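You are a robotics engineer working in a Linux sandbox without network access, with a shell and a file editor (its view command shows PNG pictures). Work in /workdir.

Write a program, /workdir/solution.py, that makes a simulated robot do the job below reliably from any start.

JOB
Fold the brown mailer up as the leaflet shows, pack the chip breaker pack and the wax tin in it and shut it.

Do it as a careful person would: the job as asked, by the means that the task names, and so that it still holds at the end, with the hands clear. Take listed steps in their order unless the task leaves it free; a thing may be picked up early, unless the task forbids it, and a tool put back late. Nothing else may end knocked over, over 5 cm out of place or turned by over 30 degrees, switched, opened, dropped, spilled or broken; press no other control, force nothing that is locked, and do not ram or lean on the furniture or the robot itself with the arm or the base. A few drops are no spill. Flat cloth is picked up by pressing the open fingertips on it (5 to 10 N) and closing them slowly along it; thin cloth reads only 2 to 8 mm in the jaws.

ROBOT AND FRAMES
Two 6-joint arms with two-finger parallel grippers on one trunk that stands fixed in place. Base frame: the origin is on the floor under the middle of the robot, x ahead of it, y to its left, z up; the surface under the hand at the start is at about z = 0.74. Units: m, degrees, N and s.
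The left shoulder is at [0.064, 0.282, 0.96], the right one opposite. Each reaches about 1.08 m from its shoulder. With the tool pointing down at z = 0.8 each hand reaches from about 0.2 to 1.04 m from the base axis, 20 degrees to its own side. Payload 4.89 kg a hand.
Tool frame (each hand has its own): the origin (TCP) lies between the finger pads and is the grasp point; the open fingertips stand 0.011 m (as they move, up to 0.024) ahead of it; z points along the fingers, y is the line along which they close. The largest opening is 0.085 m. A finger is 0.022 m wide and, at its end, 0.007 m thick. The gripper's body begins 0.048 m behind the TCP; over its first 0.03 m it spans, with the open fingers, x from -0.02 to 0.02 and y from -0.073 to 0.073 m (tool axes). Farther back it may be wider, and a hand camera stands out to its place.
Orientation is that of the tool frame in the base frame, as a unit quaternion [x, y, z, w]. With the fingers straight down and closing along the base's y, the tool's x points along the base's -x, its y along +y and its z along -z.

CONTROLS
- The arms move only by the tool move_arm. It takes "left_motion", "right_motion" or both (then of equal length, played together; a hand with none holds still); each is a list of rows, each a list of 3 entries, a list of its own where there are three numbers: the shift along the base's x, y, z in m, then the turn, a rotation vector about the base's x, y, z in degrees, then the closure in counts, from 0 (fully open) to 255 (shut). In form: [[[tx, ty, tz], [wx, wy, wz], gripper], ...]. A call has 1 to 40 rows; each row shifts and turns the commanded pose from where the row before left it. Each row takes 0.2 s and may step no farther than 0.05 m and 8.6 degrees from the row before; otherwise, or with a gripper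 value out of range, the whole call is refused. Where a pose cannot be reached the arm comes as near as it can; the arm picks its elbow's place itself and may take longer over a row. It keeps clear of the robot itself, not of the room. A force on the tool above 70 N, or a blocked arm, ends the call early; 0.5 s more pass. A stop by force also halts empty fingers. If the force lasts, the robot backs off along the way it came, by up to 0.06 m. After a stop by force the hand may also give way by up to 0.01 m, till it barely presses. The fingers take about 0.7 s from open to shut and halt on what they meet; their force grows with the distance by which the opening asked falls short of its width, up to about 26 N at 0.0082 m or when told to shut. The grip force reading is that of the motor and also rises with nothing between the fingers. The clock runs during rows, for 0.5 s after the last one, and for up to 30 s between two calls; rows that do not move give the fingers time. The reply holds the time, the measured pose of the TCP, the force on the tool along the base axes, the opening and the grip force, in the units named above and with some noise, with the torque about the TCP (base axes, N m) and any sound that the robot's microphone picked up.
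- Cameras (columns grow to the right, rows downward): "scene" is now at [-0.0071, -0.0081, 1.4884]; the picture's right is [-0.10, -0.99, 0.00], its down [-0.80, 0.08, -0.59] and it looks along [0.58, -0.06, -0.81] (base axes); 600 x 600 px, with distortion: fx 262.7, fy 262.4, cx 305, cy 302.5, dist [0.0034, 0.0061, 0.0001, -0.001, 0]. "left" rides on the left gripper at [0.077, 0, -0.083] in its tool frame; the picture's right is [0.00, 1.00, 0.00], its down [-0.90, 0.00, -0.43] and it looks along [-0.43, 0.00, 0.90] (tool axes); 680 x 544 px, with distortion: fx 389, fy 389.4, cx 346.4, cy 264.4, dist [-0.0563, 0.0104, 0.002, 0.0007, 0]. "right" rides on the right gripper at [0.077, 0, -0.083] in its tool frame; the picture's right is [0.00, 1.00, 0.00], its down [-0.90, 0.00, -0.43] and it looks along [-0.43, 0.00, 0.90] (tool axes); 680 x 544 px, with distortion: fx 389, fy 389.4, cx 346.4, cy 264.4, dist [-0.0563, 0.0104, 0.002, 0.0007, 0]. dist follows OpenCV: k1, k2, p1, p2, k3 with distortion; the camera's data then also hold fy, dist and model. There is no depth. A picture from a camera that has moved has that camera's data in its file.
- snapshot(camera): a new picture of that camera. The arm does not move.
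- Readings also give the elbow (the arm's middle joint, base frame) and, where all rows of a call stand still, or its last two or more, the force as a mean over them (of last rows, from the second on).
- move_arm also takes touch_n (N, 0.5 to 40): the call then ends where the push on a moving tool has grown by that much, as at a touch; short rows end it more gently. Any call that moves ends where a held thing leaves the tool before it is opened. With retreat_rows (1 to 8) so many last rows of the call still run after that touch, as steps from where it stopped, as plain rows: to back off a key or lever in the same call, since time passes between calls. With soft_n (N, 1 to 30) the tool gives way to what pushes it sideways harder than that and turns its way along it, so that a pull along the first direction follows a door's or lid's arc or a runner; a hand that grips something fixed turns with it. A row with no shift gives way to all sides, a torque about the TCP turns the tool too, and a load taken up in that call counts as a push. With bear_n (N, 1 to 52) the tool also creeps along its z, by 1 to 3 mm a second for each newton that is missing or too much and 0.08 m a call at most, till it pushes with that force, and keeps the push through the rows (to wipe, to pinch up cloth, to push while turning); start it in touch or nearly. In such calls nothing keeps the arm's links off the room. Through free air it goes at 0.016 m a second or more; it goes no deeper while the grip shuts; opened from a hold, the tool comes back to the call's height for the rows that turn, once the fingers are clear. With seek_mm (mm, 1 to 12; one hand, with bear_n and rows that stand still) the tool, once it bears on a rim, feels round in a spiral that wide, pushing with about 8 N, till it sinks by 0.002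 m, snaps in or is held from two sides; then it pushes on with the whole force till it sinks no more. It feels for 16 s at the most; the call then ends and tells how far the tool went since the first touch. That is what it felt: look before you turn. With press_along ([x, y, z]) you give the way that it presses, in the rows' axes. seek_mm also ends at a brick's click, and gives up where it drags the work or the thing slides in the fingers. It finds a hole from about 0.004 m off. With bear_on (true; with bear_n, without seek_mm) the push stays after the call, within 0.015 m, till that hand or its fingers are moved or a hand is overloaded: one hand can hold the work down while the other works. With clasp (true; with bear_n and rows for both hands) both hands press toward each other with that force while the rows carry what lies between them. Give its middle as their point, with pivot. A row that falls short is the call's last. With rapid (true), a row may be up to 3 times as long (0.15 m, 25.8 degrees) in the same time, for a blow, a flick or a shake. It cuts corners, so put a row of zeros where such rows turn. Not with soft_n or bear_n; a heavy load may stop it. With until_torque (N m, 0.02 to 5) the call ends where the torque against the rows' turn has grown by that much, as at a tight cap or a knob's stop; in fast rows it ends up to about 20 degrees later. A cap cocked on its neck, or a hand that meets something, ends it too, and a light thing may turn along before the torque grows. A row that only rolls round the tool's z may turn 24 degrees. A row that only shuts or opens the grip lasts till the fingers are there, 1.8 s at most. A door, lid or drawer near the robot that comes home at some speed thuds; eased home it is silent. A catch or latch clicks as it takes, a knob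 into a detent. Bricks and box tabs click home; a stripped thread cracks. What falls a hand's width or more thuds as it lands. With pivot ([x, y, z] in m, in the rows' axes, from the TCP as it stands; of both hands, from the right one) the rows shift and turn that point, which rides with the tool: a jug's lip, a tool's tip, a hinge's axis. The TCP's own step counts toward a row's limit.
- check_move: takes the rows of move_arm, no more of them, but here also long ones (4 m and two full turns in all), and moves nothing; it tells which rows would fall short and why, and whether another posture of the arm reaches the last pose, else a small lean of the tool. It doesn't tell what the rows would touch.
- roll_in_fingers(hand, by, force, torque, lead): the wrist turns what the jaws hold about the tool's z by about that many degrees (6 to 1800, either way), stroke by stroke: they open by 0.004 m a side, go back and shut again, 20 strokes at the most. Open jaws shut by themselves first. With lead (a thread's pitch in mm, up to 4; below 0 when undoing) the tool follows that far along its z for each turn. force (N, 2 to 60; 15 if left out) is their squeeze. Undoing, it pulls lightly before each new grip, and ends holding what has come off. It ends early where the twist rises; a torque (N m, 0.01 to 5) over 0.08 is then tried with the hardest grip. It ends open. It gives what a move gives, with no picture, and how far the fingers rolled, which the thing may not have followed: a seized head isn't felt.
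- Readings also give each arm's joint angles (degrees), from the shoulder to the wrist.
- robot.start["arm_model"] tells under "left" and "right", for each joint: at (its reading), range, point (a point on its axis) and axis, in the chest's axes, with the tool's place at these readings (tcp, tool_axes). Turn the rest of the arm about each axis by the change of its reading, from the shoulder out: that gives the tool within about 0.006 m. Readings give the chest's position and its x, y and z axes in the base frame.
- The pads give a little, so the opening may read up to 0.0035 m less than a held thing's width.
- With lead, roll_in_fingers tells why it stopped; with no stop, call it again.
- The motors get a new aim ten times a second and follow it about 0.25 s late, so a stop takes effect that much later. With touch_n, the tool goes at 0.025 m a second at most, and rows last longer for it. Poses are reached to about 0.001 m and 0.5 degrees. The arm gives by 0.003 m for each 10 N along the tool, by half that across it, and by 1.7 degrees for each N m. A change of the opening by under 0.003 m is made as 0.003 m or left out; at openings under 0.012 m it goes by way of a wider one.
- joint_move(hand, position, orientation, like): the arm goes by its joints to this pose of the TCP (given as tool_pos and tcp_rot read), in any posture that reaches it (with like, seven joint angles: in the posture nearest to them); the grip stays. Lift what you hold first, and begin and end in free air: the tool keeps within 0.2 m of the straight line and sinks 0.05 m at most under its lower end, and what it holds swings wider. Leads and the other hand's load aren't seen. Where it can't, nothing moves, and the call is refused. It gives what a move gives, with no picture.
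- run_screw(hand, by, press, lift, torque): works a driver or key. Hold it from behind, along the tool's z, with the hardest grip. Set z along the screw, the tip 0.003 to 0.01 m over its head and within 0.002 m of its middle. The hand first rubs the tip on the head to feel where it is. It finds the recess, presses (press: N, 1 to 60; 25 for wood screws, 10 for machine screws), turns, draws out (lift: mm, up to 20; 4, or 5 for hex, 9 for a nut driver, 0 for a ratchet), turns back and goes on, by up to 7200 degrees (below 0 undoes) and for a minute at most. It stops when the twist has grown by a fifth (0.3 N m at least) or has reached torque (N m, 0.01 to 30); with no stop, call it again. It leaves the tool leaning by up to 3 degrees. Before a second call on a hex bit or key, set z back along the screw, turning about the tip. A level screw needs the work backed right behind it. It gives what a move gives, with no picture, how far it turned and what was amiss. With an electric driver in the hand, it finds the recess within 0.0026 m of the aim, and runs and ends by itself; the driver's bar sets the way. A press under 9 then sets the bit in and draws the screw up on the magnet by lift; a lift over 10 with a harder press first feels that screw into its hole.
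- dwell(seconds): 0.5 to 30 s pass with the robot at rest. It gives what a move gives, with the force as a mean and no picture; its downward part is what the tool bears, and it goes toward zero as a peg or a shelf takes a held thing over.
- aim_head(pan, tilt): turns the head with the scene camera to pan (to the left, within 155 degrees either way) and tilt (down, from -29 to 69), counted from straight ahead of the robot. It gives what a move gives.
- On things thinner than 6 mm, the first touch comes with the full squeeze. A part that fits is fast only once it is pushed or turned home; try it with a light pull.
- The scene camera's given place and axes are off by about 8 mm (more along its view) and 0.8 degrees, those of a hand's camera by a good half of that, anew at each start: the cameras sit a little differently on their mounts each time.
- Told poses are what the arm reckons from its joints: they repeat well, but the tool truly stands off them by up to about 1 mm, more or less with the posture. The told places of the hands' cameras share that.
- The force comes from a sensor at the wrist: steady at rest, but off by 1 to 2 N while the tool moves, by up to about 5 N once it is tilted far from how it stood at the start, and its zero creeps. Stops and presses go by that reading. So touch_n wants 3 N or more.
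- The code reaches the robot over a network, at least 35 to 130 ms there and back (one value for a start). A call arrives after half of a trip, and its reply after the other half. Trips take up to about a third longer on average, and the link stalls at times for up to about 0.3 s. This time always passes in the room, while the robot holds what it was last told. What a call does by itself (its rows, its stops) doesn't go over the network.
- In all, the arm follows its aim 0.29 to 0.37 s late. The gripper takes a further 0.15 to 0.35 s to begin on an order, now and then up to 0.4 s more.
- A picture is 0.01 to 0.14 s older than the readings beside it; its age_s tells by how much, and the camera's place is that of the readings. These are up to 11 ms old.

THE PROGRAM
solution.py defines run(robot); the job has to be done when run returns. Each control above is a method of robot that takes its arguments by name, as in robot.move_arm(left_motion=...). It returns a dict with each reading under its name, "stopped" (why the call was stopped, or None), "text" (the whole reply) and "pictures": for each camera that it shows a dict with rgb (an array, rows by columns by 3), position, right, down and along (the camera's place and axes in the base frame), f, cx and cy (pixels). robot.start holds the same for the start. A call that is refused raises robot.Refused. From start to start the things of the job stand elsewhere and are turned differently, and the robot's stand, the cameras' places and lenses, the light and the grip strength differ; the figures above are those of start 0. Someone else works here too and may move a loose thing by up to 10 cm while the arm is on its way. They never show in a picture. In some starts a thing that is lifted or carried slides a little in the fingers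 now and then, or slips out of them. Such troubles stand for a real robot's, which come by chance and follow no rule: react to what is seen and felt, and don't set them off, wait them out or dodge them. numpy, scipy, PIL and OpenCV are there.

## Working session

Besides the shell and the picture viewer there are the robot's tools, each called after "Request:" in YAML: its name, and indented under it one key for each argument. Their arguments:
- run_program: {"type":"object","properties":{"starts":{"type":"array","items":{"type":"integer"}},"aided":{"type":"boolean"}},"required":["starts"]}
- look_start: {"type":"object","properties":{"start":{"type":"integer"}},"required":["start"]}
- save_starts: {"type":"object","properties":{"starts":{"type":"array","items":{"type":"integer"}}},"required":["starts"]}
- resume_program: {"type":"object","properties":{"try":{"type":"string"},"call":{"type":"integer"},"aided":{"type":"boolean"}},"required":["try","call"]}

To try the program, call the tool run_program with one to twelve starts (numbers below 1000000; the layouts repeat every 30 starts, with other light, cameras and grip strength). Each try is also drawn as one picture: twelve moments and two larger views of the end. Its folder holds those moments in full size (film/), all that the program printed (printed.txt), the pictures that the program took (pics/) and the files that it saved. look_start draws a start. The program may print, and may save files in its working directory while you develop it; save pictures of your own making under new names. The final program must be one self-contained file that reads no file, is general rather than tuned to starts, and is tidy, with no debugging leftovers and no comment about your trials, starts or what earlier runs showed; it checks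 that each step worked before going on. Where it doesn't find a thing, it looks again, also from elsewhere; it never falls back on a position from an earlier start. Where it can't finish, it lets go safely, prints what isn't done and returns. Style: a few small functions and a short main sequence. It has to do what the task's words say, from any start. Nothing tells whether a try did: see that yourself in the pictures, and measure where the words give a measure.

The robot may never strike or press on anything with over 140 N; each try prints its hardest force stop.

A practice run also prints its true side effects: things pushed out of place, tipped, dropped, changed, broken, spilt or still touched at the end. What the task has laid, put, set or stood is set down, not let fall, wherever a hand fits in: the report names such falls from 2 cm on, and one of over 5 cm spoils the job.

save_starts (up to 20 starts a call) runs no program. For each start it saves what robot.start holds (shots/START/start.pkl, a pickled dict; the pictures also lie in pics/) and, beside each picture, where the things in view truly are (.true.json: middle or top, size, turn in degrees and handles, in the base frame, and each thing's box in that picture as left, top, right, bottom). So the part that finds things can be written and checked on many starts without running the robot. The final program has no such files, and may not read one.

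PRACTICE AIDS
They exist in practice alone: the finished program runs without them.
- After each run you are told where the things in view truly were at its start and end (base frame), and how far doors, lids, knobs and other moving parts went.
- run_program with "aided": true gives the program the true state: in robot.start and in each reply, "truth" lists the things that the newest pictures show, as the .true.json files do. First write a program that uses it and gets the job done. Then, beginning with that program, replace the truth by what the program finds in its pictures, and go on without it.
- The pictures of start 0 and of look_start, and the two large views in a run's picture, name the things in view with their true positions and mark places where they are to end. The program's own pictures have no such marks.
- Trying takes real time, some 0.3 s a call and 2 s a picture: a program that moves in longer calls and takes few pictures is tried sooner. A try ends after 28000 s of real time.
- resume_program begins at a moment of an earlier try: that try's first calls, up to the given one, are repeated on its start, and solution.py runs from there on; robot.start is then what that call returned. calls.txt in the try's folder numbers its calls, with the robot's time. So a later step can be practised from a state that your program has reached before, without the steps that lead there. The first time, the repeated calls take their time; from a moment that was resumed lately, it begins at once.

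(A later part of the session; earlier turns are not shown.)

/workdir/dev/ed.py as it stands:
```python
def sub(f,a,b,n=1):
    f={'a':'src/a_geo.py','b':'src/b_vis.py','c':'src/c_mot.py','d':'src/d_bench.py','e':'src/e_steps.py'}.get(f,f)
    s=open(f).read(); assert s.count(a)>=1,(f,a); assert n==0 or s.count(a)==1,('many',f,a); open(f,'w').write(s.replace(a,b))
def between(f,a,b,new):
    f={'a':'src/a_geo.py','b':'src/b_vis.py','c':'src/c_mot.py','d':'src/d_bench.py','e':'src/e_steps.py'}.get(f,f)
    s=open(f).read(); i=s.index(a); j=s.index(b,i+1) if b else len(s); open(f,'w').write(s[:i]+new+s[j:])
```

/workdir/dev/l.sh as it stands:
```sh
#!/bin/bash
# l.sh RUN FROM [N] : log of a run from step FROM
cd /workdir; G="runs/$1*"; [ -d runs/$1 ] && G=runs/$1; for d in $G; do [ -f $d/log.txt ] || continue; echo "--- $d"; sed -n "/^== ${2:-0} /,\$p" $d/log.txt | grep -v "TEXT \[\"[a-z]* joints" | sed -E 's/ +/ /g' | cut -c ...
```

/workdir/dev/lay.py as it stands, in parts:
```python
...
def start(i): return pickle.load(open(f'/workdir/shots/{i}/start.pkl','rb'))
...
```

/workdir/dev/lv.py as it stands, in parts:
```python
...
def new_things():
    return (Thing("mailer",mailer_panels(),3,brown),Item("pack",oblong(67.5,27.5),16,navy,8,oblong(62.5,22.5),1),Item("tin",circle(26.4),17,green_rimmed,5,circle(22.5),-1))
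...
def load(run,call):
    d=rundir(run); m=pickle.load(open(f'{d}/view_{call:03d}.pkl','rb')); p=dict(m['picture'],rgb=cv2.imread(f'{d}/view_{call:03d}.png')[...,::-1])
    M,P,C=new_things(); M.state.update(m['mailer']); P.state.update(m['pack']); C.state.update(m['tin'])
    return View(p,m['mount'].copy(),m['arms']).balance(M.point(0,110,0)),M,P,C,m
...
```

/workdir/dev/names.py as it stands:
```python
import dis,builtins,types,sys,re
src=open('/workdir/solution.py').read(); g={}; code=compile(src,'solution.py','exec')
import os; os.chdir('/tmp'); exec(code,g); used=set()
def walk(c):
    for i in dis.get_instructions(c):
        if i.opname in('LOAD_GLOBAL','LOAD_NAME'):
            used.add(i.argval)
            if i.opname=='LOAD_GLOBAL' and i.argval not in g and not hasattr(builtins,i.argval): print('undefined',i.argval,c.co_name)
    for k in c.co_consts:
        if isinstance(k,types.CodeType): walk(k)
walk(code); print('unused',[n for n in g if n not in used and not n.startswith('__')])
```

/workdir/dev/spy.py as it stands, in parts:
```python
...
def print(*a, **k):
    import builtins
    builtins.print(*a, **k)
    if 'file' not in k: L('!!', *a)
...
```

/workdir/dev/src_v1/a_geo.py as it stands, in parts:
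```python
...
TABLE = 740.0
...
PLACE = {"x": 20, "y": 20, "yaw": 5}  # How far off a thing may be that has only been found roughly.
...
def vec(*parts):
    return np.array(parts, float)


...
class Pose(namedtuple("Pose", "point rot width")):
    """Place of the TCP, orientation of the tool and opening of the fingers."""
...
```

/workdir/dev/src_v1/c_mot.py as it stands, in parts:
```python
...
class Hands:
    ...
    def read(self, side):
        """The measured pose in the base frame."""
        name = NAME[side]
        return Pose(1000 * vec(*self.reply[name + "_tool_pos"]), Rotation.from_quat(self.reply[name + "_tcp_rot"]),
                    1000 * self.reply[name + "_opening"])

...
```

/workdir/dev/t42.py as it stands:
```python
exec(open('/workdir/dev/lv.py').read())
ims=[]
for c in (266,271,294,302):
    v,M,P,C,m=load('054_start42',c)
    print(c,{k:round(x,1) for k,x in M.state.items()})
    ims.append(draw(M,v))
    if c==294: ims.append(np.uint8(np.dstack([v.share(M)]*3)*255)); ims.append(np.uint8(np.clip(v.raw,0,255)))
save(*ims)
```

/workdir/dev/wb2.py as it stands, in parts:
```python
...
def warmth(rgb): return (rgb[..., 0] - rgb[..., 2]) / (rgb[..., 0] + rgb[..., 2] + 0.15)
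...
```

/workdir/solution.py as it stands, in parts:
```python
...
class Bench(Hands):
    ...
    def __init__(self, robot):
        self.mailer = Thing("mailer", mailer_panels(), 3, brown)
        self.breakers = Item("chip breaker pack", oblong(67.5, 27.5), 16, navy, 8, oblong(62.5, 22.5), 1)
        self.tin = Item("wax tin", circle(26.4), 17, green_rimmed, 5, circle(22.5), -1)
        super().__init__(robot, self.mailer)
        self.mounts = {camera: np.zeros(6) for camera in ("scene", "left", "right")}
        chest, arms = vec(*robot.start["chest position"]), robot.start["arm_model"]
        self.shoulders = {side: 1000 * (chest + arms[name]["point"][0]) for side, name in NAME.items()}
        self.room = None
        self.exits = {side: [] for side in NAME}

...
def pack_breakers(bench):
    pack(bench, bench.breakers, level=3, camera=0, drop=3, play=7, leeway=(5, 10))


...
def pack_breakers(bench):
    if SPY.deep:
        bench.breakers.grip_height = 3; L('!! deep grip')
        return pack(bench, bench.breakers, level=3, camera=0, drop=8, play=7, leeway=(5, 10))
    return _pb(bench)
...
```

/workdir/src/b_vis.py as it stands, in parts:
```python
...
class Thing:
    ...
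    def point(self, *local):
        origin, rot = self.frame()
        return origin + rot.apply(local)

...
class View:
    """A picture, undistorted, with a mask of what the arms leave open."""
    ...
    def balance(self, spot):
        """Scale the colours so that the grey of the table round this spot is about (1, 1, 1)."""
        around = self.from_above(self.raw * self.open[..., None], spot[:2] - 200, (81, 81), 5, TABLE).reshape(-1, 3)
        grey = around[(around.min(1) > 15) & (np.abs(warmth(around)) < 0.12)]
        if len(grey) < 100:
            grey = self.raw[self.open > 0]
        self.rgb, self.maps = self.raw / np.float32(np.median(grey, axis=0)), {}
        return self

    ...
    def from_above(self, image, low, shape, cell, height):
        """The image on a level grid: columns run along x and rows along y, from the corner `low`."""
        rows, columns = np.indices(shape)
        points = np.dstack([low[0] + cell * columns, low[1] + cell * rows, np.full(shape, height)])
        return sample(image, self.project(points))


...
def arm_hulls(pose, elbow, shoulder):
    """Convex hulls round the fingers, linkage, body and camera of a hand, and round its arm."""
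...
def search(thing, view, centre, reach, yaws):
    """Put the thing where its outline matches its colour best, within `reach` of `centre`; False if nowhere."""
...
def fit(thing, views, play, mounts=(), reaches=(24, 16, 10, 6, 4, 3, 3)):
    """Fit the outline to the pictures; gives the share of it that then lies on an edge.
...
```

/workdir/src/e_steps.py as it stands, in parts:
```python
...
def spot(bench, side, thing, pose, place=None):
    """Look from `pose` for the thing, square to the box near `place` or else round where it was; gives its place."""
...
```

```bash
cd /workdir && python3 - <<'E'
exec(open('dev/ed.py').read())
sub('b','''        around = self.from_above(self.raw * self.open[..., None], spot[:2] - 200, (81, 81), 5, TABLE).reshape(-1, 3)
        grey = around[(around.min(1) > 15) & (np.abs(warmth(around)) < 0.12)]
        if len(grey) < 100:
            grey = self.raw[self.open > 0]
        self.rgb, self.maps = self.raw / np.float32(np.median(grey, axis=0)), {}
''','''        around = self.from_above(self.raw * self.open[..., None], spot[:2] - 200, (81, 81), 5, TABLE).reshape(-1, 3)
        everywhere = self.raw[self.open > 0]
        cast = np.percentile(warmth(everywhere), 30)  # Card is warmer than the table, and little is cooler.
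        near, far = (rgb[(rgb.min(1) > 15) & (np.abs(warmth(rgb) - cast) < 0.1)] for rgb in (around, everywhere))
        self.rgb, self.maps = self.raw / np.float32(np.median(near if len(near) > 100 else far, axis=0)), {}
''')
E
python3 dev/t42.py >/dev/null; cat dev/v.sh; dev/v.sh 054_start34 283 300 | cut -c1-220;  dev/v.sh 054_start40 265 275 | cut -c1-220; dev/l.sh 054_start34 14 20; dev/l.sh 054_start40 14 20
```

```text
#!/bin/bash
# v.sh RUN FROMCALL TOCALL : verbose log
cd /workdir; G="runs/$1*"; [ -d runs/$1 ] && G=runs/$1; for d in $G; do [ -f $d/log.txt ] || continue; awk -v a=$2 -v b=$3 '/^#/{n=substr($1,2)+0; if(n>=a&&n<=b)print}' $d/vlog.txt | sed -E 's/ +/ /g; s/\[ /[/g; s/^(#[0-9]+) [a-z_]+:/\1 /; s/>(hold_floor|hold|verify|look):[0-9]+//g' | cut -c1-${W:-200}; done
#283 1476>pack_breakers:1200>pack:1188>pick:1091>spot:1068>view_from:653 r [90.9 -5.7 62.4] F[5.4 -4.4 27.9] w0.0 l [-263.1 57.2 103.7] F[-1.6 -0.3 0.7] w79.2 
#285 1476>pack_breakers:1200>pack:1188>pick:1093 r [90.6 -5.5 62.2] F[4.7 -3.4 26.5] w0.0 l [-263.3 80.5 53.8] F[-1.6 0.1 0.2] w79.2 
#286 1476>pack_breakers:1200>pack:1188>pick:1094 r [90.4 -5.4 62.2] F[4.4 -4.1 27.3] w0.0 l [-263.4 80.3 14. ] F[-1. -0.4 0.6] w79.2 
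#287 1476>pack_breakers:1200>pack:1188>pick:1096 r [90.3 -5.3 62.2] F[4.5 -2.6 26.4] w0.0 l [-263.3 80.2 8.1] F[-1.3 -0.2 0.7] w55.4 
#288 1476>pack_breakers:1200>pack:1190>lay_in:1149>carry:1446>carry:1101 l [-263.4 69.8 83.6] F[-1.3 0.1 -0.8] w0.0 
#289 1476>pack_breakers:1200>pack:1190>lay_in:1149>carry:1446>carry:1101 r [90.1 -5.3 61.8] F[4.1 -6.1 29.7] w0.0 
#290 1476>pack_breakers:1200>pack:1190>lay_in:1149>carry:1446>carry:1101 r [89.9 -5.2 61.9] F[3.7 -3.5 29.4] w0.0 l [-263.4 70.2 84. ] F[-1.2 -0.2 -0.5] w0.0 
#291 704 r [89.8 -5.1 61.9] F[3.8 -2.5 29.2] w0.0 l [-200.2 10.1 279.6] F[-0.5 -0.1 -0.6] w0.0 
#292 704 r [200.3 10.1 278.1] F[0.3 -0.2 0.1] w0.0 
#293 1476>pack_breakers:1200>pack:1181>side_of:1061>find:671>outlooks:659 r [437.7 6.5 315.7] F[0.1 -0.3 0.6] w0.0 l [-359.1 79. 315.8] F[-0.9 -0.5 0. ] w0.0 
#295 1476>pack_breakers:1200>pack:1183>view_from:653 r [199.9 9.6 279.6] F[0.1 0.2 0.3] w0.0 
#297 1476>pack_breakers:1200>pack:1184 r [94.7 -5.6 82. ] F[0.1 1. 0.4] w0.0 
#298 1476>pack_breakers:1200>pack:1184>press:766 r [94.8 -5.3 68.9] F[0. 0.2 0.3] w0.0 
#299 1476>pack_breakers:1200>pack:1184>press:769>push:603 r [92.5 -5.4 62.3] F[6. -5.2 20.5] w0.0 
#300 1476>pack_breakers:1200>pack:1184>press:769>push:603 r [92.4 -5.2 62.1] F[7.2 -6.5 27.3] w0.0 
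#265 1476>pack_breakers:1200>pack:1188>pick:1091>spot:1068>view_from:653 r [92.8 -4.9 62.1] F[3.7 -3.6 28. ] w0.0 l [-308.3 162.6 103.9] F[-0.1 -1.1 -1.3] w78.8 
#267 1476>pack_breakers:1200>pack:1188>pick:1093 r [92.7 -4.8 62.1] F[3.4 -3.3 28.1] w0.0 l [-310.1 185.2 54.3] F[-0.4 -1.2 -0.9] w78.8 
#268 1476>pack_breakers:1200>pack:1188>pick:1094 r [92.6 -4.8 62.1] F[3.5 -3.2 28. ] w0.0 l [-310.1 184.6 14. ] F[-0.7 -1.4 -0.8] w78.8 
#269 1476>pack_breakers:1200>pack:1188>pick:1096 r [92.6 -4.7 62.1] F[3.2 -2.4 27.6] w0.0 l [-310.1 184.3 8. ] F[-0.3 -0.9 0.3] w55.3 
#270 1476>pack_breakers:1200>pack:1190>lay_in:1149>carry:1446>carry:1101 l [-309.6 178. 73.2] F[-0.3 -1. -1.2] w0.0 
#271 1476>pack_breakers:1200>pack:1190>lay_in:1149>carry:1446>carry:1101 r [91.5 -4.3 62.1] F[1.1 -5.6 33. ] w0.0 
#272 1476>pack_breakers:1200>pack:1190>lay_in:1149>carry:1446>carry:1101 r [91.5 -4.3 62.1] F[0.9 -5.2 33. ] w0.0 l [-310. 174.3 83.2] F[-0.1 -1.2 -1.3] w0.0 
#273 704 r [91.8 -4. 62. ] F[0.3 -4.7 33.4] w0.0 l [-200.2 10. 278.9] F[-0.8 -0.7 -0.3] w0.0 
#274 704 r [199.8 9.5 278.7] F[-0.4 -0.4 0.5] w0.0 
#275 1476>pack_breakers:1200>pack:1181>side_of:1061>find:671>outlooks:659 r [341. -110.7 315.5] F[-0.9 0.3 1. ] w0.0 l [-457. -48.9 316. ] F[-0.1 -0.7 -1. ] w0.0 
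--- runs/054_start34
== 14 pack_breakers () #271 t=681
 look r #273 err [-0.9 -0.4 0.2] [0.98] 
 look l #279 err [ 0.9 1.3 -0.1] [0.92] 
 label chip breaker pack #282 ok True err [ 1. -0.7] -0 z 8 :1073>match_label:1422
 label chip breaker pack #284 ok True err [ 1.8 -0.2] -0 z 8 :1073>match_label:1422
 STOP #288 stopped in row 5 (left hand): the held thing left the tool; the commanded pose is now the measured one pack_breakers:1476>pack_breakers:1200>pack:1190>lay_in:1
!! pack_breakers: the chip breaker pack is not well held
 fit chip breaker pack #294 err [15.5 -6.9] -4 z 8 agree 1.00 >side_of:1061>find:673
 look r #296 err [-0.4 -0.1 -0.1] [0.96] 
 look l #302 err [ 1.2 1.5 -0.4] [0.92] 
 label chip breaker pack #305 ok True err [ 1.4 -0.1] -0 z 8 :1073>match_label:1422
 label chip breaker pack #307 ok True err [0.9 0.7] -0 z 8 :1073>match_label:1422
 inhand #311 chip breaker pack [-0.1 -0.9 19.9] tilt 0
 label chip breaker pack #314 ok True err [0.9 0.9] -1 z 88 :1073>match_label:1422
 inhand #315 chip breaker pack [ 0. -0.6 23. ] tilt 0
 label chip breaker pack #321 ok True err [ 0.9 -0.5] 0 z 11 :1073>match_label:1422
== 15 pack_tin () #323 t=763
 look l #325 err [ 1.1 1.2 -0.1] [0.91] 
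 look r #330 err [-0.1 -0.8 0.1] [0.97] 
 label wax tin #333 ok True err [-0.6 0.4] -77 z 8 :1073>match_label:1422
--- runs/054_start40
== 14 pack_breakers () #253 t=621
 look r #255 err [-1. -1.3 0.1] [0.97] 
 look l #261 err [-0. 0.3 -0.5] [0.98] 
 label chip breaker pack #264 ok True err [-0.5 -1.3] -0 z 8 :1073>match_label:1422
 label chip breaker pack #266 ok True err [-0.2 -0.4] -0 z 8 :1073>match_label:1422
 STOP #270 stopped in row 5 (left hand): the held thing left the tool; the commanded pose is now the measured one pack_breakers:1476>pack_breakers:1200>pack:1190>lay_in:1
!! pack_breakers: the chip breaker pack is not well held
 fit chip breaker pack #276 err [ 5.9 -0.8] 4 z 8 agree 0.90 >side_of:1061>find:673
 look r #278 err [-0.7 -0.2 0.2] [0.97] 
 look l #284 err [ 0.3 0.1 -0.3] [0.98] 
 label chip breaker pack #287 ok True err [-0.3 -1.2] -0 z 8 :1073>match_label:1422
 label chip breaker pack #289 ok True err [-0. -0.3] -0 z 8 :1073>match_label:1422
 inhand #293 chip breaker pack [-0.7 -0.1 20.2] tilt 0
 label chip breaker pack #296 ok True err [0.3 1.2] -0 z 88 :1073>match_label:1422
 inhand #298 chip breaker pack [-0.1 -0.2 20.6] tilt 1
 label chip breaker pack #303 ok True err [-1.2 0. ] 1 z 11 :1073>match_label:1422
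== 15 pack_tin () #305 t=700
 look l #307 err [ 0.4 0.1 -0.2] [0.96] 
 look r #313 err [-0.2 -0.8 0.4] [0.96] 
 label wax tin #316 ok True err [0. 0.9] 50 z 8 :1073>match_label:1422
```

```bash
cd /workdir && dev/v.sh 054_start39 284 302 | cut -c1-200; dev/l.sh 054_start39 14 12; dev/l.sh 054_start58 14 12
```

```text
#284 1475>pack:1188>pick:1091>spot:1068>view_from:653 r [91.2 -5. 62.3] F[5.3 -3.6 24.2] w0.0 l [-161.1 298.3 100.5] F[-1.3 0.3 -0.2] w79.4 
#286 1475>pack:1188>pick:1093 r [91.1 -5. 62.3] F[4.8 -3.9 24.3] w0.0 l [-161.2 322. 50.8] F[-0.4 -0.1 -0.7] w79.4 
#287 1475>pack:1188>pick:1094 r [91.1 -4.9 62.3] F[4.8 -3.2 24.1] w0.0 l [-160.8 321.6 10.2] F[-0.7 -0.4 -0.5] w79.4 
#288 1475>pack:1188>pick:1096 r [91. -4.8 62.3] F[4.6 -3. 23.9] w0.0 l [-161.1 321.9 3.5] F[-0.5 -0.7 -1.1] w55.3 
#289 1475>pack:1190>lay_in:1149>carry:1446>carry:1101 r [90.8 -4.8 62.3] F[4.4 -2.5 24. ] w0.0 l [-161.2 311.4 83.6] F[-0.7 -0.2 -2. ] w55.3 
#290 1475>pack:1190>lay_in:1151>carry:1446>carry:1101 r [90.7 -4.7 62.2] F[3.5 -1.7 23.8] w0.0 l [-181.6 -30.5 83.9] F[-1. -0.2 -2.5] w55.3 
#291 1475>pack:1190>lay_in:1153>spot:1068>view_from:653 r [90.7 -4.7 62.2] F[3.5 -2.3 23.8] w0.0 l [-181.4 -30.4 83.7] F[-0.9 -0.5 -2.9] w55.3 
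#293 1475>pack:1190>lay_in:1154>carry:1446>carry:1101 r [90.6 -4.6 62.2] F[3.7 -3.4 25. ] w0.0 l [-0.1 -30.5 83.9] F[-0.8 -0.4 -2.2] w55.3 
#294 1475>pack:1190>lay_in:1155>carry:1446>carry:1101 r [90.6 -4.7 62.2] F[3.6 -2.2 24.3] w0.0 l [-0. -2.7 32.8] F[-0.7 -1.2 -0.4] w55.3 lid=-7
#295 1475>pack:1190>lay_in:1156>carry:1446>carry:1101 r [90.6 -4.8 62.2] F[3.3 -1.7 24.1] w0.0 l [-0.2 -3. 15.8] F[-1.4 -2.8 2.6] w55.3 
#296 1475>pack:1195>let_go:1108 r [90.2 -4.3 62.2] F[2. -0.5 23.6] w0.0 l [0.2 -3.9 16.4] F[-0.4 -4. -2.2] w61.2 bacwal=87
#297 1475>pack:1195>let_go:1109 r [90.1 -3.8 62.4] F[1.9 0.7 23.1] w0.0 l [-1. -32.1 100.9] F[-0.4 0.1 -1.4] w62.3 bacwal=89 lid=-1
#298 1475>pack:1196>centre:1164>spot:1068>view_from:653 r [90.1 -3.8 62.4] F[1.7 0.3 23.5] w0.0 l [-2. -32.6 109.9] F[-0.4 -0.1 -1.4] w80.5 
#300 704 r [90.2 -3.9 62.4] F[2.4 -0. 23.7] w0.0 l [-201.9 8.9 279.8] F[0. -0.2 -0.8] w0.0 
#301 704 r [199.8 8.4 279.9] F[-0. -0.5 -0.2] w0.0 Rbacear=90
#302 1204>pack:1181>side_of:1061>find:671>outlooks:659 r [410.7 -0.7 316.5] F[-0.7 0.2 0.2] w0.0 l [-381.4 -126.8 315.7] F[-0.5 0. -1.1] w0.0 
--- runs/054_start39
== 14 pack_breakers () #273 t=652
!! deep grip
 look r #275 err [-0.6 0.1 -0. ] [0.99] 
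 look l #280 err [0.5 0.6 0. ] [0.9] 
 label chip breaker pack #283 ok True err [-0.5 -0.7] -1 z 8 :1073>match_label:1422
 label chip breaker pack #285 ok True err [ 0.2 -1.4] -1 z 8 :1073>match_label:1422
 inhand #289 chip breaker pack [ 0.5 -0.3 15.5] tilt 0
 label chip breaker pack #292 ok True err [-0.2 -0.1] 0 z 88 :1073>match_label:1422
 label chip breaker pack #299 ok True err [-0.1 -0.2] -1 z 11 :1073>match_label:1422
== 15 pack_tin () #301 t=697
 fit wax tin #303 err [-7.4 15.5] -86 z 8 agree 1.00 >side_of:1061>find:673
 look l #305 err [0.2 0.6 0.2] [0.89] 
--- runs/054_start58
== 14 pack_breakers () #266 t=678
!! deep grip
 look r #268 err [-0.7 -0.8 0.4] [0.94] 
 look l #274 err [-0.9 0.7 0.3] [0.92] 
 label chip breaker pack #277 ok True err [-0.2 0.3] -0 z 8 :1073>match_label:1422
 label chip breaker pack #279 ok True err [-0.2 0.3] 0 z 8 :1073>match_label:1422
 inhand #283 chip breaker pack [ 0.6 0.7 15. ] tilt 0
 label chip breaker pack #286 ok True err [-0.3 1.6] -1 z 88 :1073>match_label:1422
 label chip breaker pack #293 ok True err [-1. 1.] 0 z 11 :1073>match_label:1422
== 15 pack_tin () #295 t=726
 look l #297 err [-1.2 0.4 0. ] [0.91] 
 look r #303 err [-0.2 -0.7 0.2] [0.97] 
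```

```bash
cd /workdir && python3 - <<'E'
exec(open('dev/ed.py').read())
sub('d','16, navy, 8, oblong','16, navy, 3, oblong')
sub('e','camera=0, drop=3,','camera=0, drop=8,')
E
cat dev/mk2.sh; dev/mk2.sh; python3 dev/names.py; wc -l solution.py; awk 'length>120' solution.py | wc -l; grep -n "deep\|FAULT\|SPY" solution.py; python3 dev/t42.py >/dev/null
```

```text
#!/bin/bash
# final build
cd /workdir; python3 - <<'Q'
import glob,re
s='\n\n\n'.join(open(f).read().strip('\n') for f in sorted(glob.glob('src/[a-e]_*.py')))+'\n'
open('solution.py','w').write(re.sub(r'\n{4,}','\n\n\n',s))
Q
python3 -m py_compile solution.py && echo ok; awk 'length>120{print FNR": "length}' solution.py; wc -l solution.py
ok
1328 solution.py
unused ['run']
1328 solution.py
0
```

View /workdir/v/a.png

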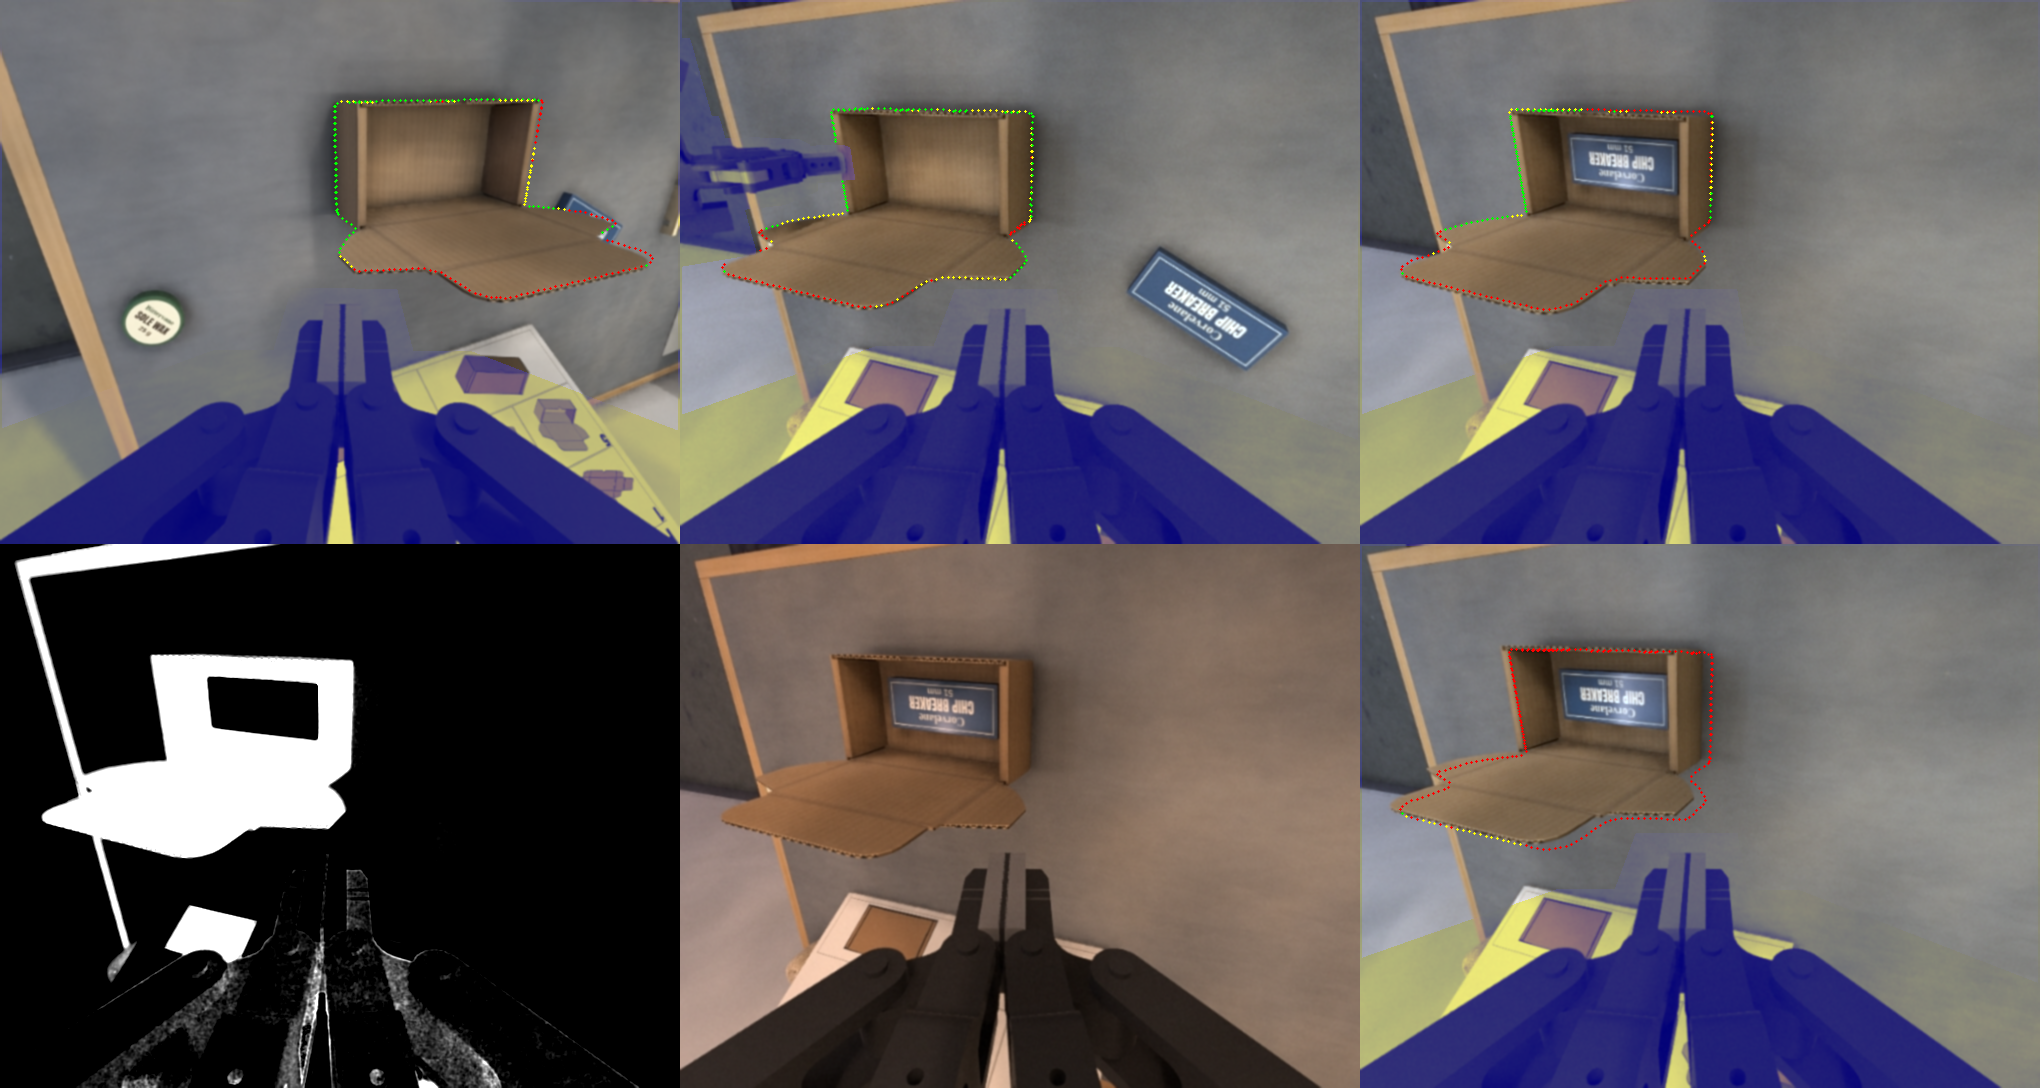

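```bash
cd /workdir && cat dev/v10.py; cat > dev/v11.py <<'E'
exec(open('/workdir/dev/lv.py').read())
import json
for s in range(1001,1021):
    st=pickle.load(open(f'/workdir/shots/{s}/start.pkl','rb')); T={t['name']:t for t in json.load(open(f'/workdir/shots/{s}/pics/000_scene.true.json'))} if isinstance(json.load(open(f'/workdir/shots/{s}/pics/000_scene.true.json')),list) else None
    if T is None:
        j=json.load(open(f'/workdir/shots/{s}/pics/000_scene.true.json')); T={t['name']:t for t in j[[k for k in j if isinstance(j[k],list)][0]]}
    M,P,C=new_things()
    v=View(st['pictures']['scene'],np.zeros(6),[]).balance(M.point(0,110,0)); line=f'{s} casts '
    for c in ('scene','left','right'):
        r=np.float32(st['pictures'][c]['rgb']).reshape(-1,3); r=r[r.min(1)>40]; line+=f'{np.percentile(warmth(r),30):.2f}/{np.median(r):.0f} '
    for th,n in ((M,'brown mailer'),(P,'chip breaker pack'),(C,'wax tin')):
        ok=search(th,v,th.point(0,0,0),550,range(-180,180,6))
        if ok: a=fit(th,[v.balance(M.point(0,110,0))],PLACE,reaches=(6,4,3))
        line+=f' | {n[:4]} '+(f"{np.linalg.norm(vec(th.state['x'],th.state['y'])-1000*vec(*T[n]['centre'][:2])):.0f}" if ok and n in T else f'{ok} {n in T}')
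    print(line)
E
time python3 dev/v11.py
```

```text
exec(open('/workdir/dev/lv.py').read())
import multiprocessing as mp, os
cv2.setNumThreads(1)
src=open('/workdir/src/b_vis.py').read()
exec(src[src.index('def search'):src.index('def match_label')].replace('return best > 0.4','return best,x,y,yaw').replace('def search','def score'))
def one(d):
    run=d.split('/')[-1]; out=[]
    metas=[(int(f[-7:-4]),pickle.load(open(f,'rb'))) for f in sorted(glob.glob(d+'/view_*.pkl'))]
    sc=[c for c,m in metas if m['camera']=='scene']
    late=[c for c in sc if c>200][:1]
    for c in sc[:1]+late:
        v,M,P,C,m=load(run,c); T=m['T']; row=f'{run[1:]:11s}#{c:3d}'
        for th,n in ((M,'brown mailer'),(P,'chip breaker pack'),(C,'wax tin')):
            if th is M and c>100 or n not in T: continue
            t=1000*vec(*T[n]['centre'][:2]); th.state['z']=740; cen=vec(500,0,0) if c<100 else vec(*t,0)
            s,x,y,_=score(th,v,cen,550,range(-180,180,6) if th is M else range(0,180,6) if th is P else [0]); e=np.hypot(x-t[0],y-t[1]); f=0
            if th is not M:
                th.state.update(x=t[0],y=t[1],yaw=T[n]['yaw']); keep=v.share(th).copy()
                v.maps[th.name]=keep*(1-cv2.dilate(paint(v.size,[v.project(th.corners())]),np.ones((15,15))))
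                f=score(th,v,cen,550,range(0,180,12) if th is P else [0])[0]
            out.append((run,c,th.name,s,e,f))
    return out
ds=[d for d in sorted(glob.glob('/workdir/runs/04[89]*')+glob.glob('/workdir/runs/050*')) if os.path.exists(d+'/log.txt')]
R=sum(mp.Pool(4).map(one,ds),[])
for n in ('mailer','pack','tin'):
    r=[x for x in R if x[2]==n]; print(n,len(r),'true min',[(x[0],x[1],round(x[3],2)) for x in sorted(r,key=lambda x:x[3])[:4]],'\n  err max',[(x[0],x[1],round(x[4])) for x in sorted(r,key=lambda x:-x[4])[:3]],'\n  false max',[(x[0],x[1],round(x[5],2)) for x in sorted(r,key=lambda x:-x[5])[:4]])
1001 casts 0.06/91 0.08/106 0.03/97  | brow 12 | chip 464 | wax  20
1002 casts 0.00/127 0.09/147 0.01/137  | brow 16 | chip 397 | wax  15
1003 casts -0.06/130 0.05/88 -0.08/98  | brow 4 | chip 6 | wax  6
1004 casts -0.03/135 -0.01/110 -0.03/117  | brow 13 | chip 481 | wax  17
1005 casts 0.02/104 0.05/91 -0.01/78  | brow 37 | chip 495 | wax  36
1006 casts 0.03/120 0.10/115 0.02/100  | brow 9 | chip 10 | wax  8
1007 casts -0.00/104 0.05/102 -0.01/101  | brow 15 | chip 413 | wax  19
1008 casts 0.02/94 0.08/112 0.04/100  | brow 11 | chip 22 | wax  5
1009 casts -0.05/127 0.00/130 -0.01/123  | brow 18 | chip 16 | wax  25
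1010 casts -0.06/131 0.02/111 -0.04/132  | brow 12 | chip 10 | wax  16
1011 casts 0.02/131 0.07/92 0.03/110  | brow 4 | chip 5 | wax  4
1012 casts -0.04/120 0.02/89 -0.04/98  | brow 6 | chip 711 | wax  9
1013 casts 0.01/126 0.04/111 0.01/109  | brow 11 | chip 559 | wax  13
1014 casts 0.05/122 0.13/108 0.08/90  | brow 20 | chip 17 | wax  15
1015 casts -0.02/151 0.08/121 -0.00/121  | brow 7 | chip 749 | wax  4
1016 casts 0.02/137 0.06/127 -0.06/127  | brow 11 | chip 465 | wax  10
1017 casts -0.00/123 0.04/99 0.02/98  | brow 17 | chip 21 | wax  13
1018 casts 0.00/129 0.06/120 0.08/118  | brow 9 | chip 16 | wax  6
1019 casts -0.06/123 0.01/98 0.00/96  | brow 1 | chip 548 | wax  4
1020 casts -0.01/128 0.05/136 0.01/99  | brow 18 | chip 21 | wax  18
real	0m48.258s
user	0m35.812s
sys	0m0.620s
```

```bash
cd /workdir && python3 - <<'E'
s=open('dev/v11.py').read()
s=s.replace("v=View(st['pictures']['scene'],np.zeros(6),[])","""arms=[h for n in ('left','right') for h in arm_hulls(Pose(1000*vec(*st[n+'_tool_pos']),Rotation.from_quat(st[n+'_tcp_rot']),85),1000*vec(*st[n+'_elbow']),1000*(vec(*st['chest position'])+st['arm_model'][n]['point'][0]))]
    v=View(st['pictures']['scene'],np.zeros(6),arms)""")
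open('dev/v11.py','w').write(s)
E
python3 dev/v11.py | cut -c1-5,42-; sed -i "s#glob.glob('/workdir/runs/04\[89\]\*')+glob.glob('/workdir/runs/050\*')#glob.glob('/workdir/runs/05[04]*')#; s/mp.Pool(4)/mp.Pool(2)/" dev/v10.py; time python3 dev/v10.py
```

```text
1001 ow 12 | chip 7 | wax  19
1002 brow 16 | chip 18 | wax  15
1003 brow 4 | chip 6 | wax  6
1004  | brow 13 | chip 19 | wax  17
1005 row 37 | chip 40 | wax  36
1006 brow 9 | chip 10 | wax  8
1007 | brow 15 | chip 14 | wax  19
1008 row 11 | chip 22 | wax  5
1009 | brow 18 | chip 16 | wax  25
1010 | brow 12 | chip 10 | wax  16
1011 row 4 | chip 5 | wax  4
1012 brow 6 | chip 12 | wax  9
1013 brow 11 | chip 15 | wax  13
1014 row 20 | chip 17 | wax  15
1015 | brow 7 | chip 7 | wax  4
1016  brow 11 | chip 14 | wax  10
1017 row 17 | chip 21 | wax  13
1018 brow 9 | chip 18 | wax  6
1019 row 1 | chip 5 | wax  4
1020 brow 18 | chip 20 | wax  18
mailer 22 true min [('054_start42', 2, 0.69), ('050_start25', 2, 0.69), ('054_start40', 2, 0.69), ('054_start58', 2, 0.74)] 
  err max [('050_start21', 2, 20), ('054_start58', 2, 19), ('050_start25', 2, 19)] 
  false max [('050_start13', 2, 0), ('050_start15', 2, 0), ('050_start16', 2, 0), ('050_start19', 2, 0)]
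pack 38 true min [('054_start42', 298, 0.32), ('054_start39', 303, 0.43), ('050_start15', 276, 0.46), ('050_start15', 2, 0.61)] 
  err max [('054_start58', 2, 27), ('050_start21', 273, 23), ('050_start25', 284, 23)] 
  false max [('054_start33', 2, 0.46), ('050_start13', 2, 0.31), ('054_start40', 2, 0.29), ('054_start37', 2, 0.25)]
tin 38 true min [('050_start15', 2, 0.63), ('050_start15', 276, 0.68), ('050_start19', 261, 0.69), ('050_start22', 264, 0.69)] 
  err max [('050_start23', 277, 23), ('050_start25', 2, 22), ('050_start21', 2, 21)] 
  false max [('050_start19', 261, 0.27), ('050_start19', 2, 0.18), ('050_start16', 2, 0.06), ('050_start16', 279, 0.05)]
real	0m22.234s
user	0m33.012s
sys	0m0.956s
```

```bash
cd /workdir; for d in runs/04[89]* runs/05[04]*; do awk -v d=$d '/^== 2 /{exit} /fit #/{printf "%s ", $0}' $d/log.txt | sed -E 's/ +/ /g; s/fit #[0-9]+ at//g; s/agree//g' | cut -c1-150 | sed "s#^#${d:5} #"; echo; done | grep . | head -50
```

```text
048_start11   [ 332.4 -72. -122.9] err [ 7.4 -11. 0.1]  0.83  [337.1 -85.2 -97.6] err [ 6.1 -12.2 0.4]  0.88  [353.8 -86.4 -92.5] err [ 5.8 -11.5 0.5]  0.99  [350
048_start14   [ 413.2 -141. -58.5] err [11. -4.1 0.4]  0.83  [ 411.2 -105.5 -80.2] err [10.6 -3.5 0. ]  0.99  [ 402. -105. -80.5] err [ 1. -3. -0.1]  0.50  [ 400.
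048_start17   [ 304.3 -12. -109.2] err [-12.7 -7. -0.2]  0.85  [ 323. -22.7 -102. ] err [-12. -6.7 -0. ]  0.90  [ 334.6 -10.3 -102.8] err [-0.4 5.7 -0.6]  0.12  [
048_start18   [339.6 86.2 -52.9] err [-4.5 -1.3 -0.7]  0.87  [350.9 86.7 -92.5] err [-1.9 0.3 -0.6]  0.94  [360. 78.8 -97.4] err [-2. 0.1 -0.4]  0.95  [363. 78.4 
048_start24   [395.7 189.2 -57.8] err [-4.7 -6.2 -0.8]  0.86  [407.9 186.9 -85. ] err [-3.8 -7. -0.8]  0.99  [409. 194.7 -84. ] err [-3. 0.7 0.1]  0.56  [411.1 19
048_start27   [ 596.3 57.5 -108. ] err [-0.6 -4.8 -0.1]  0.82  [595.7 18.9 -96.3] err [-1.2 -4.7 -0.3]  0.81  [598.7 22.1 -96. ] err [ 1.7 -1.6 -0.1]  0.58  [597.
048_start28   [659.1 13.3 -98.2] err [ 1.1 4.3 -0.2]  0.83  [617.1 -75.9 -80.2] err [ 1.4 5.2 -0. ]  0.93  [613.7 -85.3 -79.8] err [-1.9 -4.3 0.5]  0.35  [615.7 -
048_start4   [ 343.9 10.7 -107.8] err [-13.1 0.7 0.2]  0.93  [ 358.3 9.2 -108.1] err [ 1.6 -1.1 -0. ]  0.41  [ 356.6 9.8 -107.9] err [-0. -0.6 0.1]  0.95 [-1.7 0
048_start5   [321.8 61.9 -69.1] err [ 6.8 -5.1 -1.1]  0.82  [365.1 100.3 -84.9] err [ 8.3 -5.4 -1. ]  0.99  [379.9 108.4 -91. ] err [ 8.9 -5.5 -1. ]  1.00  [372.
049_start10   [552.3 -56.8 -73.3] err [ 0.3 -17.8 0.7]  0.80  [575.6 -57.2 -86.5] err [ 0.6 -18.3 0.5]  0.81  [575.6 -38.5 -87. ] err [0.6 0.5 0.1]  0.70  [575.9 
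049_start12   [373.7 75.4 -98.8] err [ 8.5 -0.5 0.4]  0.83  [391.8 74.9 -93.8] err [ 8.4 -0. 0.4]  0.90  [380.7 74.3 -93.4] err [-2.6 -0.7 0.8]  0.44  [383.4 75.6
049_start13   [404.7 89.2 -77.4] err [ 8.5 -0.7 0.7]  0.95  [411.9 107.3 -86.9] err [ 8.1 -0.6 0.9]  0.99  [398.5 112.2 -87.4] err [-5.5 4.2 0.4]  0.21  [402.8 10
049_start18   [339.7 86.2 -52.9] err [-4.5 -1.3 -0.7]  0.87  [350. 86.6 -91.3] err [-1.7 0.7 -0.5]  0.94  [359.1 63.1 -96.4] err [-2.5 0. -0.7]  0.98  [362.7 62.5
049_start2   [401.9 -10.1 -65.5] err [ 7.1 3.9 -0.4]  0.86  [409. 1.5 -85.4] err [ 8. 4.5 -0.4]  0.99  [398. -7.6 -84.6] err [-3. -4.6 0.3]  0.27  [401.8 -3.3 -8
049_start3   [ 436.5 -90.7 -100.1] err [ 0.6 -1. 1. ]  0.98  [ 430.9 -88.8 -100.3] err [-4.8 0.9 0.6]  0.18  [ 435.1 -90.3 -100.4] err [-0.6 -0.6 0.5]  0.98 [ 2.
049_start4   [ 343.9 10.7 -107.8] err [-13.1 0.7 0.2]  0.93  [ 358.2 9.2 -108.1] err [ 1.5 -1.1 -0. ]  0.40  [ 356.6 9.6 -108. ] err [-0.1 -0.7 0.1]  0.95 [-1.9 
049_start6   [478.8 49.1 -73. ] err [12.6 -3.9 0.2]  0.98  [465.9 49.1 -73.7] err [-0.1 -3.9 -0.5]  0.38  [465.7 52.3 -73.4] err [-0.3 -0.7 -0.2]  0.96 [-4.2 2.3
049_start7   [375.8 -9.5 -99.9] err [4.8 7.5 0.1]  0.99  [370.7 -17.7 -99.4] err [-0.6 -0.3 0.4]  0.77  [369.9 -17.7 -99.4] err [-1.4 -0.3 0.4]  0.98 [ 0.7 3.9 0
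049_start8   [480.2 38.8 -95.1] err [-2.7 14.7 0.9]  0.90  [497.9 17. -92.6] err [-2.1 15. 1.4]  0.99  [499.1 0.9 -93.8] err [-0.9 -1.1 -0.1]  0.68  [499.2 0.9 -
050_start13   [404.7 89.2 -77.4] err [ 8.5 -0.7 0.7]  0.95  [404.9 115.5 -89.7] err [ 7.9 -0.3 0.3]  0.98  [391.9 120.9 -90. ] err [-4.8 4.9 0.2]  0.21  [396.1 11
050_start15   [400.3 -5.5 -87.1] err [ 0.3 -0.5 0.9]  0.98  [378.4 -6.3 -94. ] err [ 0.4 -0.3 0. ]  0.98  [363.6 -13.5 -94.5] err [ 0.6 -0.5 0.5]  1.00  [367.9 -1
050_start16   [367.1 29. -93.5] err [ 0.1 8. -0.5]  0.99  [360.9 42. -97.4] err [-0.1 8.3 -0.4]  0.99  [353.7 49. -99.4] err [-0.5 8. -0.3]  0.98  [352.7 44.7 -98
050_start19   [452.8 -35.9 -74.3] err [-6.4 1.2 0.6]  0.99  [444.8 25.4 -84.1] err [-6.2 1.4 -0.1]  1.00  [438.6 2.9 -86.5] err [-6.4 0.9 0.5]  1.00  [448.8 2. -8
050_start20   [ 337.7 -8.9 -101.3] err [-5.3 7.1 0.7]  0.91  [ 338.7 23.3 -101.5] err [-6.3 7.3 0.5]  0.93  [ 343.1 17.7 -102. ] err [-1.9 1.7 0.3]  0.55  [ 344.6
050_start21   [487.2 67.1 -78. ] err [16.1 10.2 0.1]  0.98  [479.7 101.6 -89.6] err [16.1 10.7 0.2]  1.00  [464.9 108.9 -89.3] err [15.6 10. -0.1]  0.97  [460.1 1
050_start22   [ 450.2 -64.5 -101.7] err [11.2 8.5 0.3]  0.80  [ 454.2 -110.5 -88.8] err [11.8 3.8 1. ]  0.89  [ 439.3 -115.4 -89.2] err [-3.1 -1. 0.6]  0.31  [ 44
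050_start23   [378.9 49.1 -77.5] err [ 9.9 -10.9 0.5]  0.84  [398.8 42.1 -87.4] err [ 10.8 -11.9 -0.4]  0.97  [415.7 34. -87.3] err [ 10.7 -12. -0.3]  1.00  [405.
050_start25   [ 387.5 -25.3 -104.7] err [14.5 4.7 0.3]  0.76  [406.2 -28. -92.1] err [14.2 5. -0.1]  0.92  [400.4 39. -92. ] err [15.3 7.1 0.1]  0.85  [ 413. -56.
050_start26   [460.6 77.4 -86.1] err [-2.1 -5.5 0.7]  1.00  [453.8 -14.2 -83.5] err [-2.2 -4.2 0.5]  0.99  [451.7 -7.2 -83.4] err [-3.9 2.8 0.5]  0.40  [456. -10.
050_start3   [ 436.5 -90.7 -100.1] err [ 0.6 -1. 1. ]  0.98  [ 422.4 -106. -98.2] err [ 1.3 -1. 0.7]  0.99  [ 415.9 -113.1 -91.3] err [ 1.7 -1.2 0.6]  0.99  [ 40
050_start7   [375.8 -9.6 -99.9] err [4.8 7.4 0.1]  0.99  [362. -24.8 -97.6] err [ 4. 8.2 -0.6]  0.99  [347.9 -48. -93.1] err [ 3.8 7.9 -0.2]  0.99  [342.8 -56.2 
054_start32   [394.8 -24.1 -64.9] err [ -0. -10.1 0.2]  0.86  [404. -17.2 -85.3] err [ -1. -10.2 0.7]  0.98  [403.8 -9. -85.5] err [-1.2 -2. 0.1]  0.56  [403.9 -7
054_start33   [ 440.8 -96. -100.8] err [ 4.8 -6.2 0.3]  0.99  [ 427.8 -110. -90.4] err [ 5.8 -6.2 -0.4]  0.98  [ 412.7 -110. -90.9] err [ 5.8 -6.2 0.2]  0.99  [ 4
054_start34   [ 371.4 5.1 -108.3] err [14.4 -4.9 -0.3]  0.95  [ 363.7 5.2 -108.4] err [14.7 -5.8 -0.4]  0.92  [ 349.7 8.7 -108.2] err [ 0.7 -2. 0. ]  0.39  [ 348.
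054_start36   [467. 65.2 -73.8] err [ 0.7 12.2 -0.6]  0.98  [456.7 132.5 -86.4] err [ 1.4 12.5 -0.3]  0.98  [457.2 121.1 -86. ] err [1.9 1.1 0.2]  0.34  [453.7 11
054_start37   [ 380.3 -19.9 -100.2] err [ 9.3 -2.9 -0.2]  0.94  [ 366. -26. -100.8] err [ 9. -2. -0.8]  0.87  [351.4 -26.4 -96.6] err [ 9.4 -1.4 -0.6]  0.86  [340
054_start39   [ 557.4 74.9 -118.2] err [-1.9 11.7 -0.1]  0.92  [530.7 29.5 -80.9] err [-4.3 14.5 -0.2]  0.86  [535.7 14.6 -80.6] err [ 0.7 -0.4 0.2]  0.79  [535.4
054_start40   [552.3 -33.8 -74.6] err [ 0.3 5.2 -0.6]  0.81  [569.9 -33.2 -87.6] err [ 0.9 4.7 -0.6]  0.81  [565.2 -39.7 -86.3] err [-3.5 -1.7 0.6]  0.46  [568.5 
054_start42   [369.3 85.8 -98.9] err [4.1 9.8 0.3]  0.83  [385.3 79.4 -95. ] err [4.2 9.8 0.1]  0.88  [377.6 68.2 -95. ] err [-3.4 -1.5 0.1]  0.34  [380.9 68.7 -9
054_start54   [398.2 205.3 -57.2] err [-2.6 9.9 -0.3]  0.85  [396.7 214.7 -85.8] err [-1.3 9.6 0.2]  0.99  [404.8 239.8 -93.5] err [-1.4 9.9 -0.3]  1.00  [406. 23
054_start58   [640.2 19.5 -97.4] err [-17.8 10.5 0.6]  0.81  [593.8 -64.1 -74.9] err [-17.7 10.3 0.9]  0.86  [610. -76.4 -75.2] err [-1.4 -2.1 0.5]  0.51  [610.2 
```

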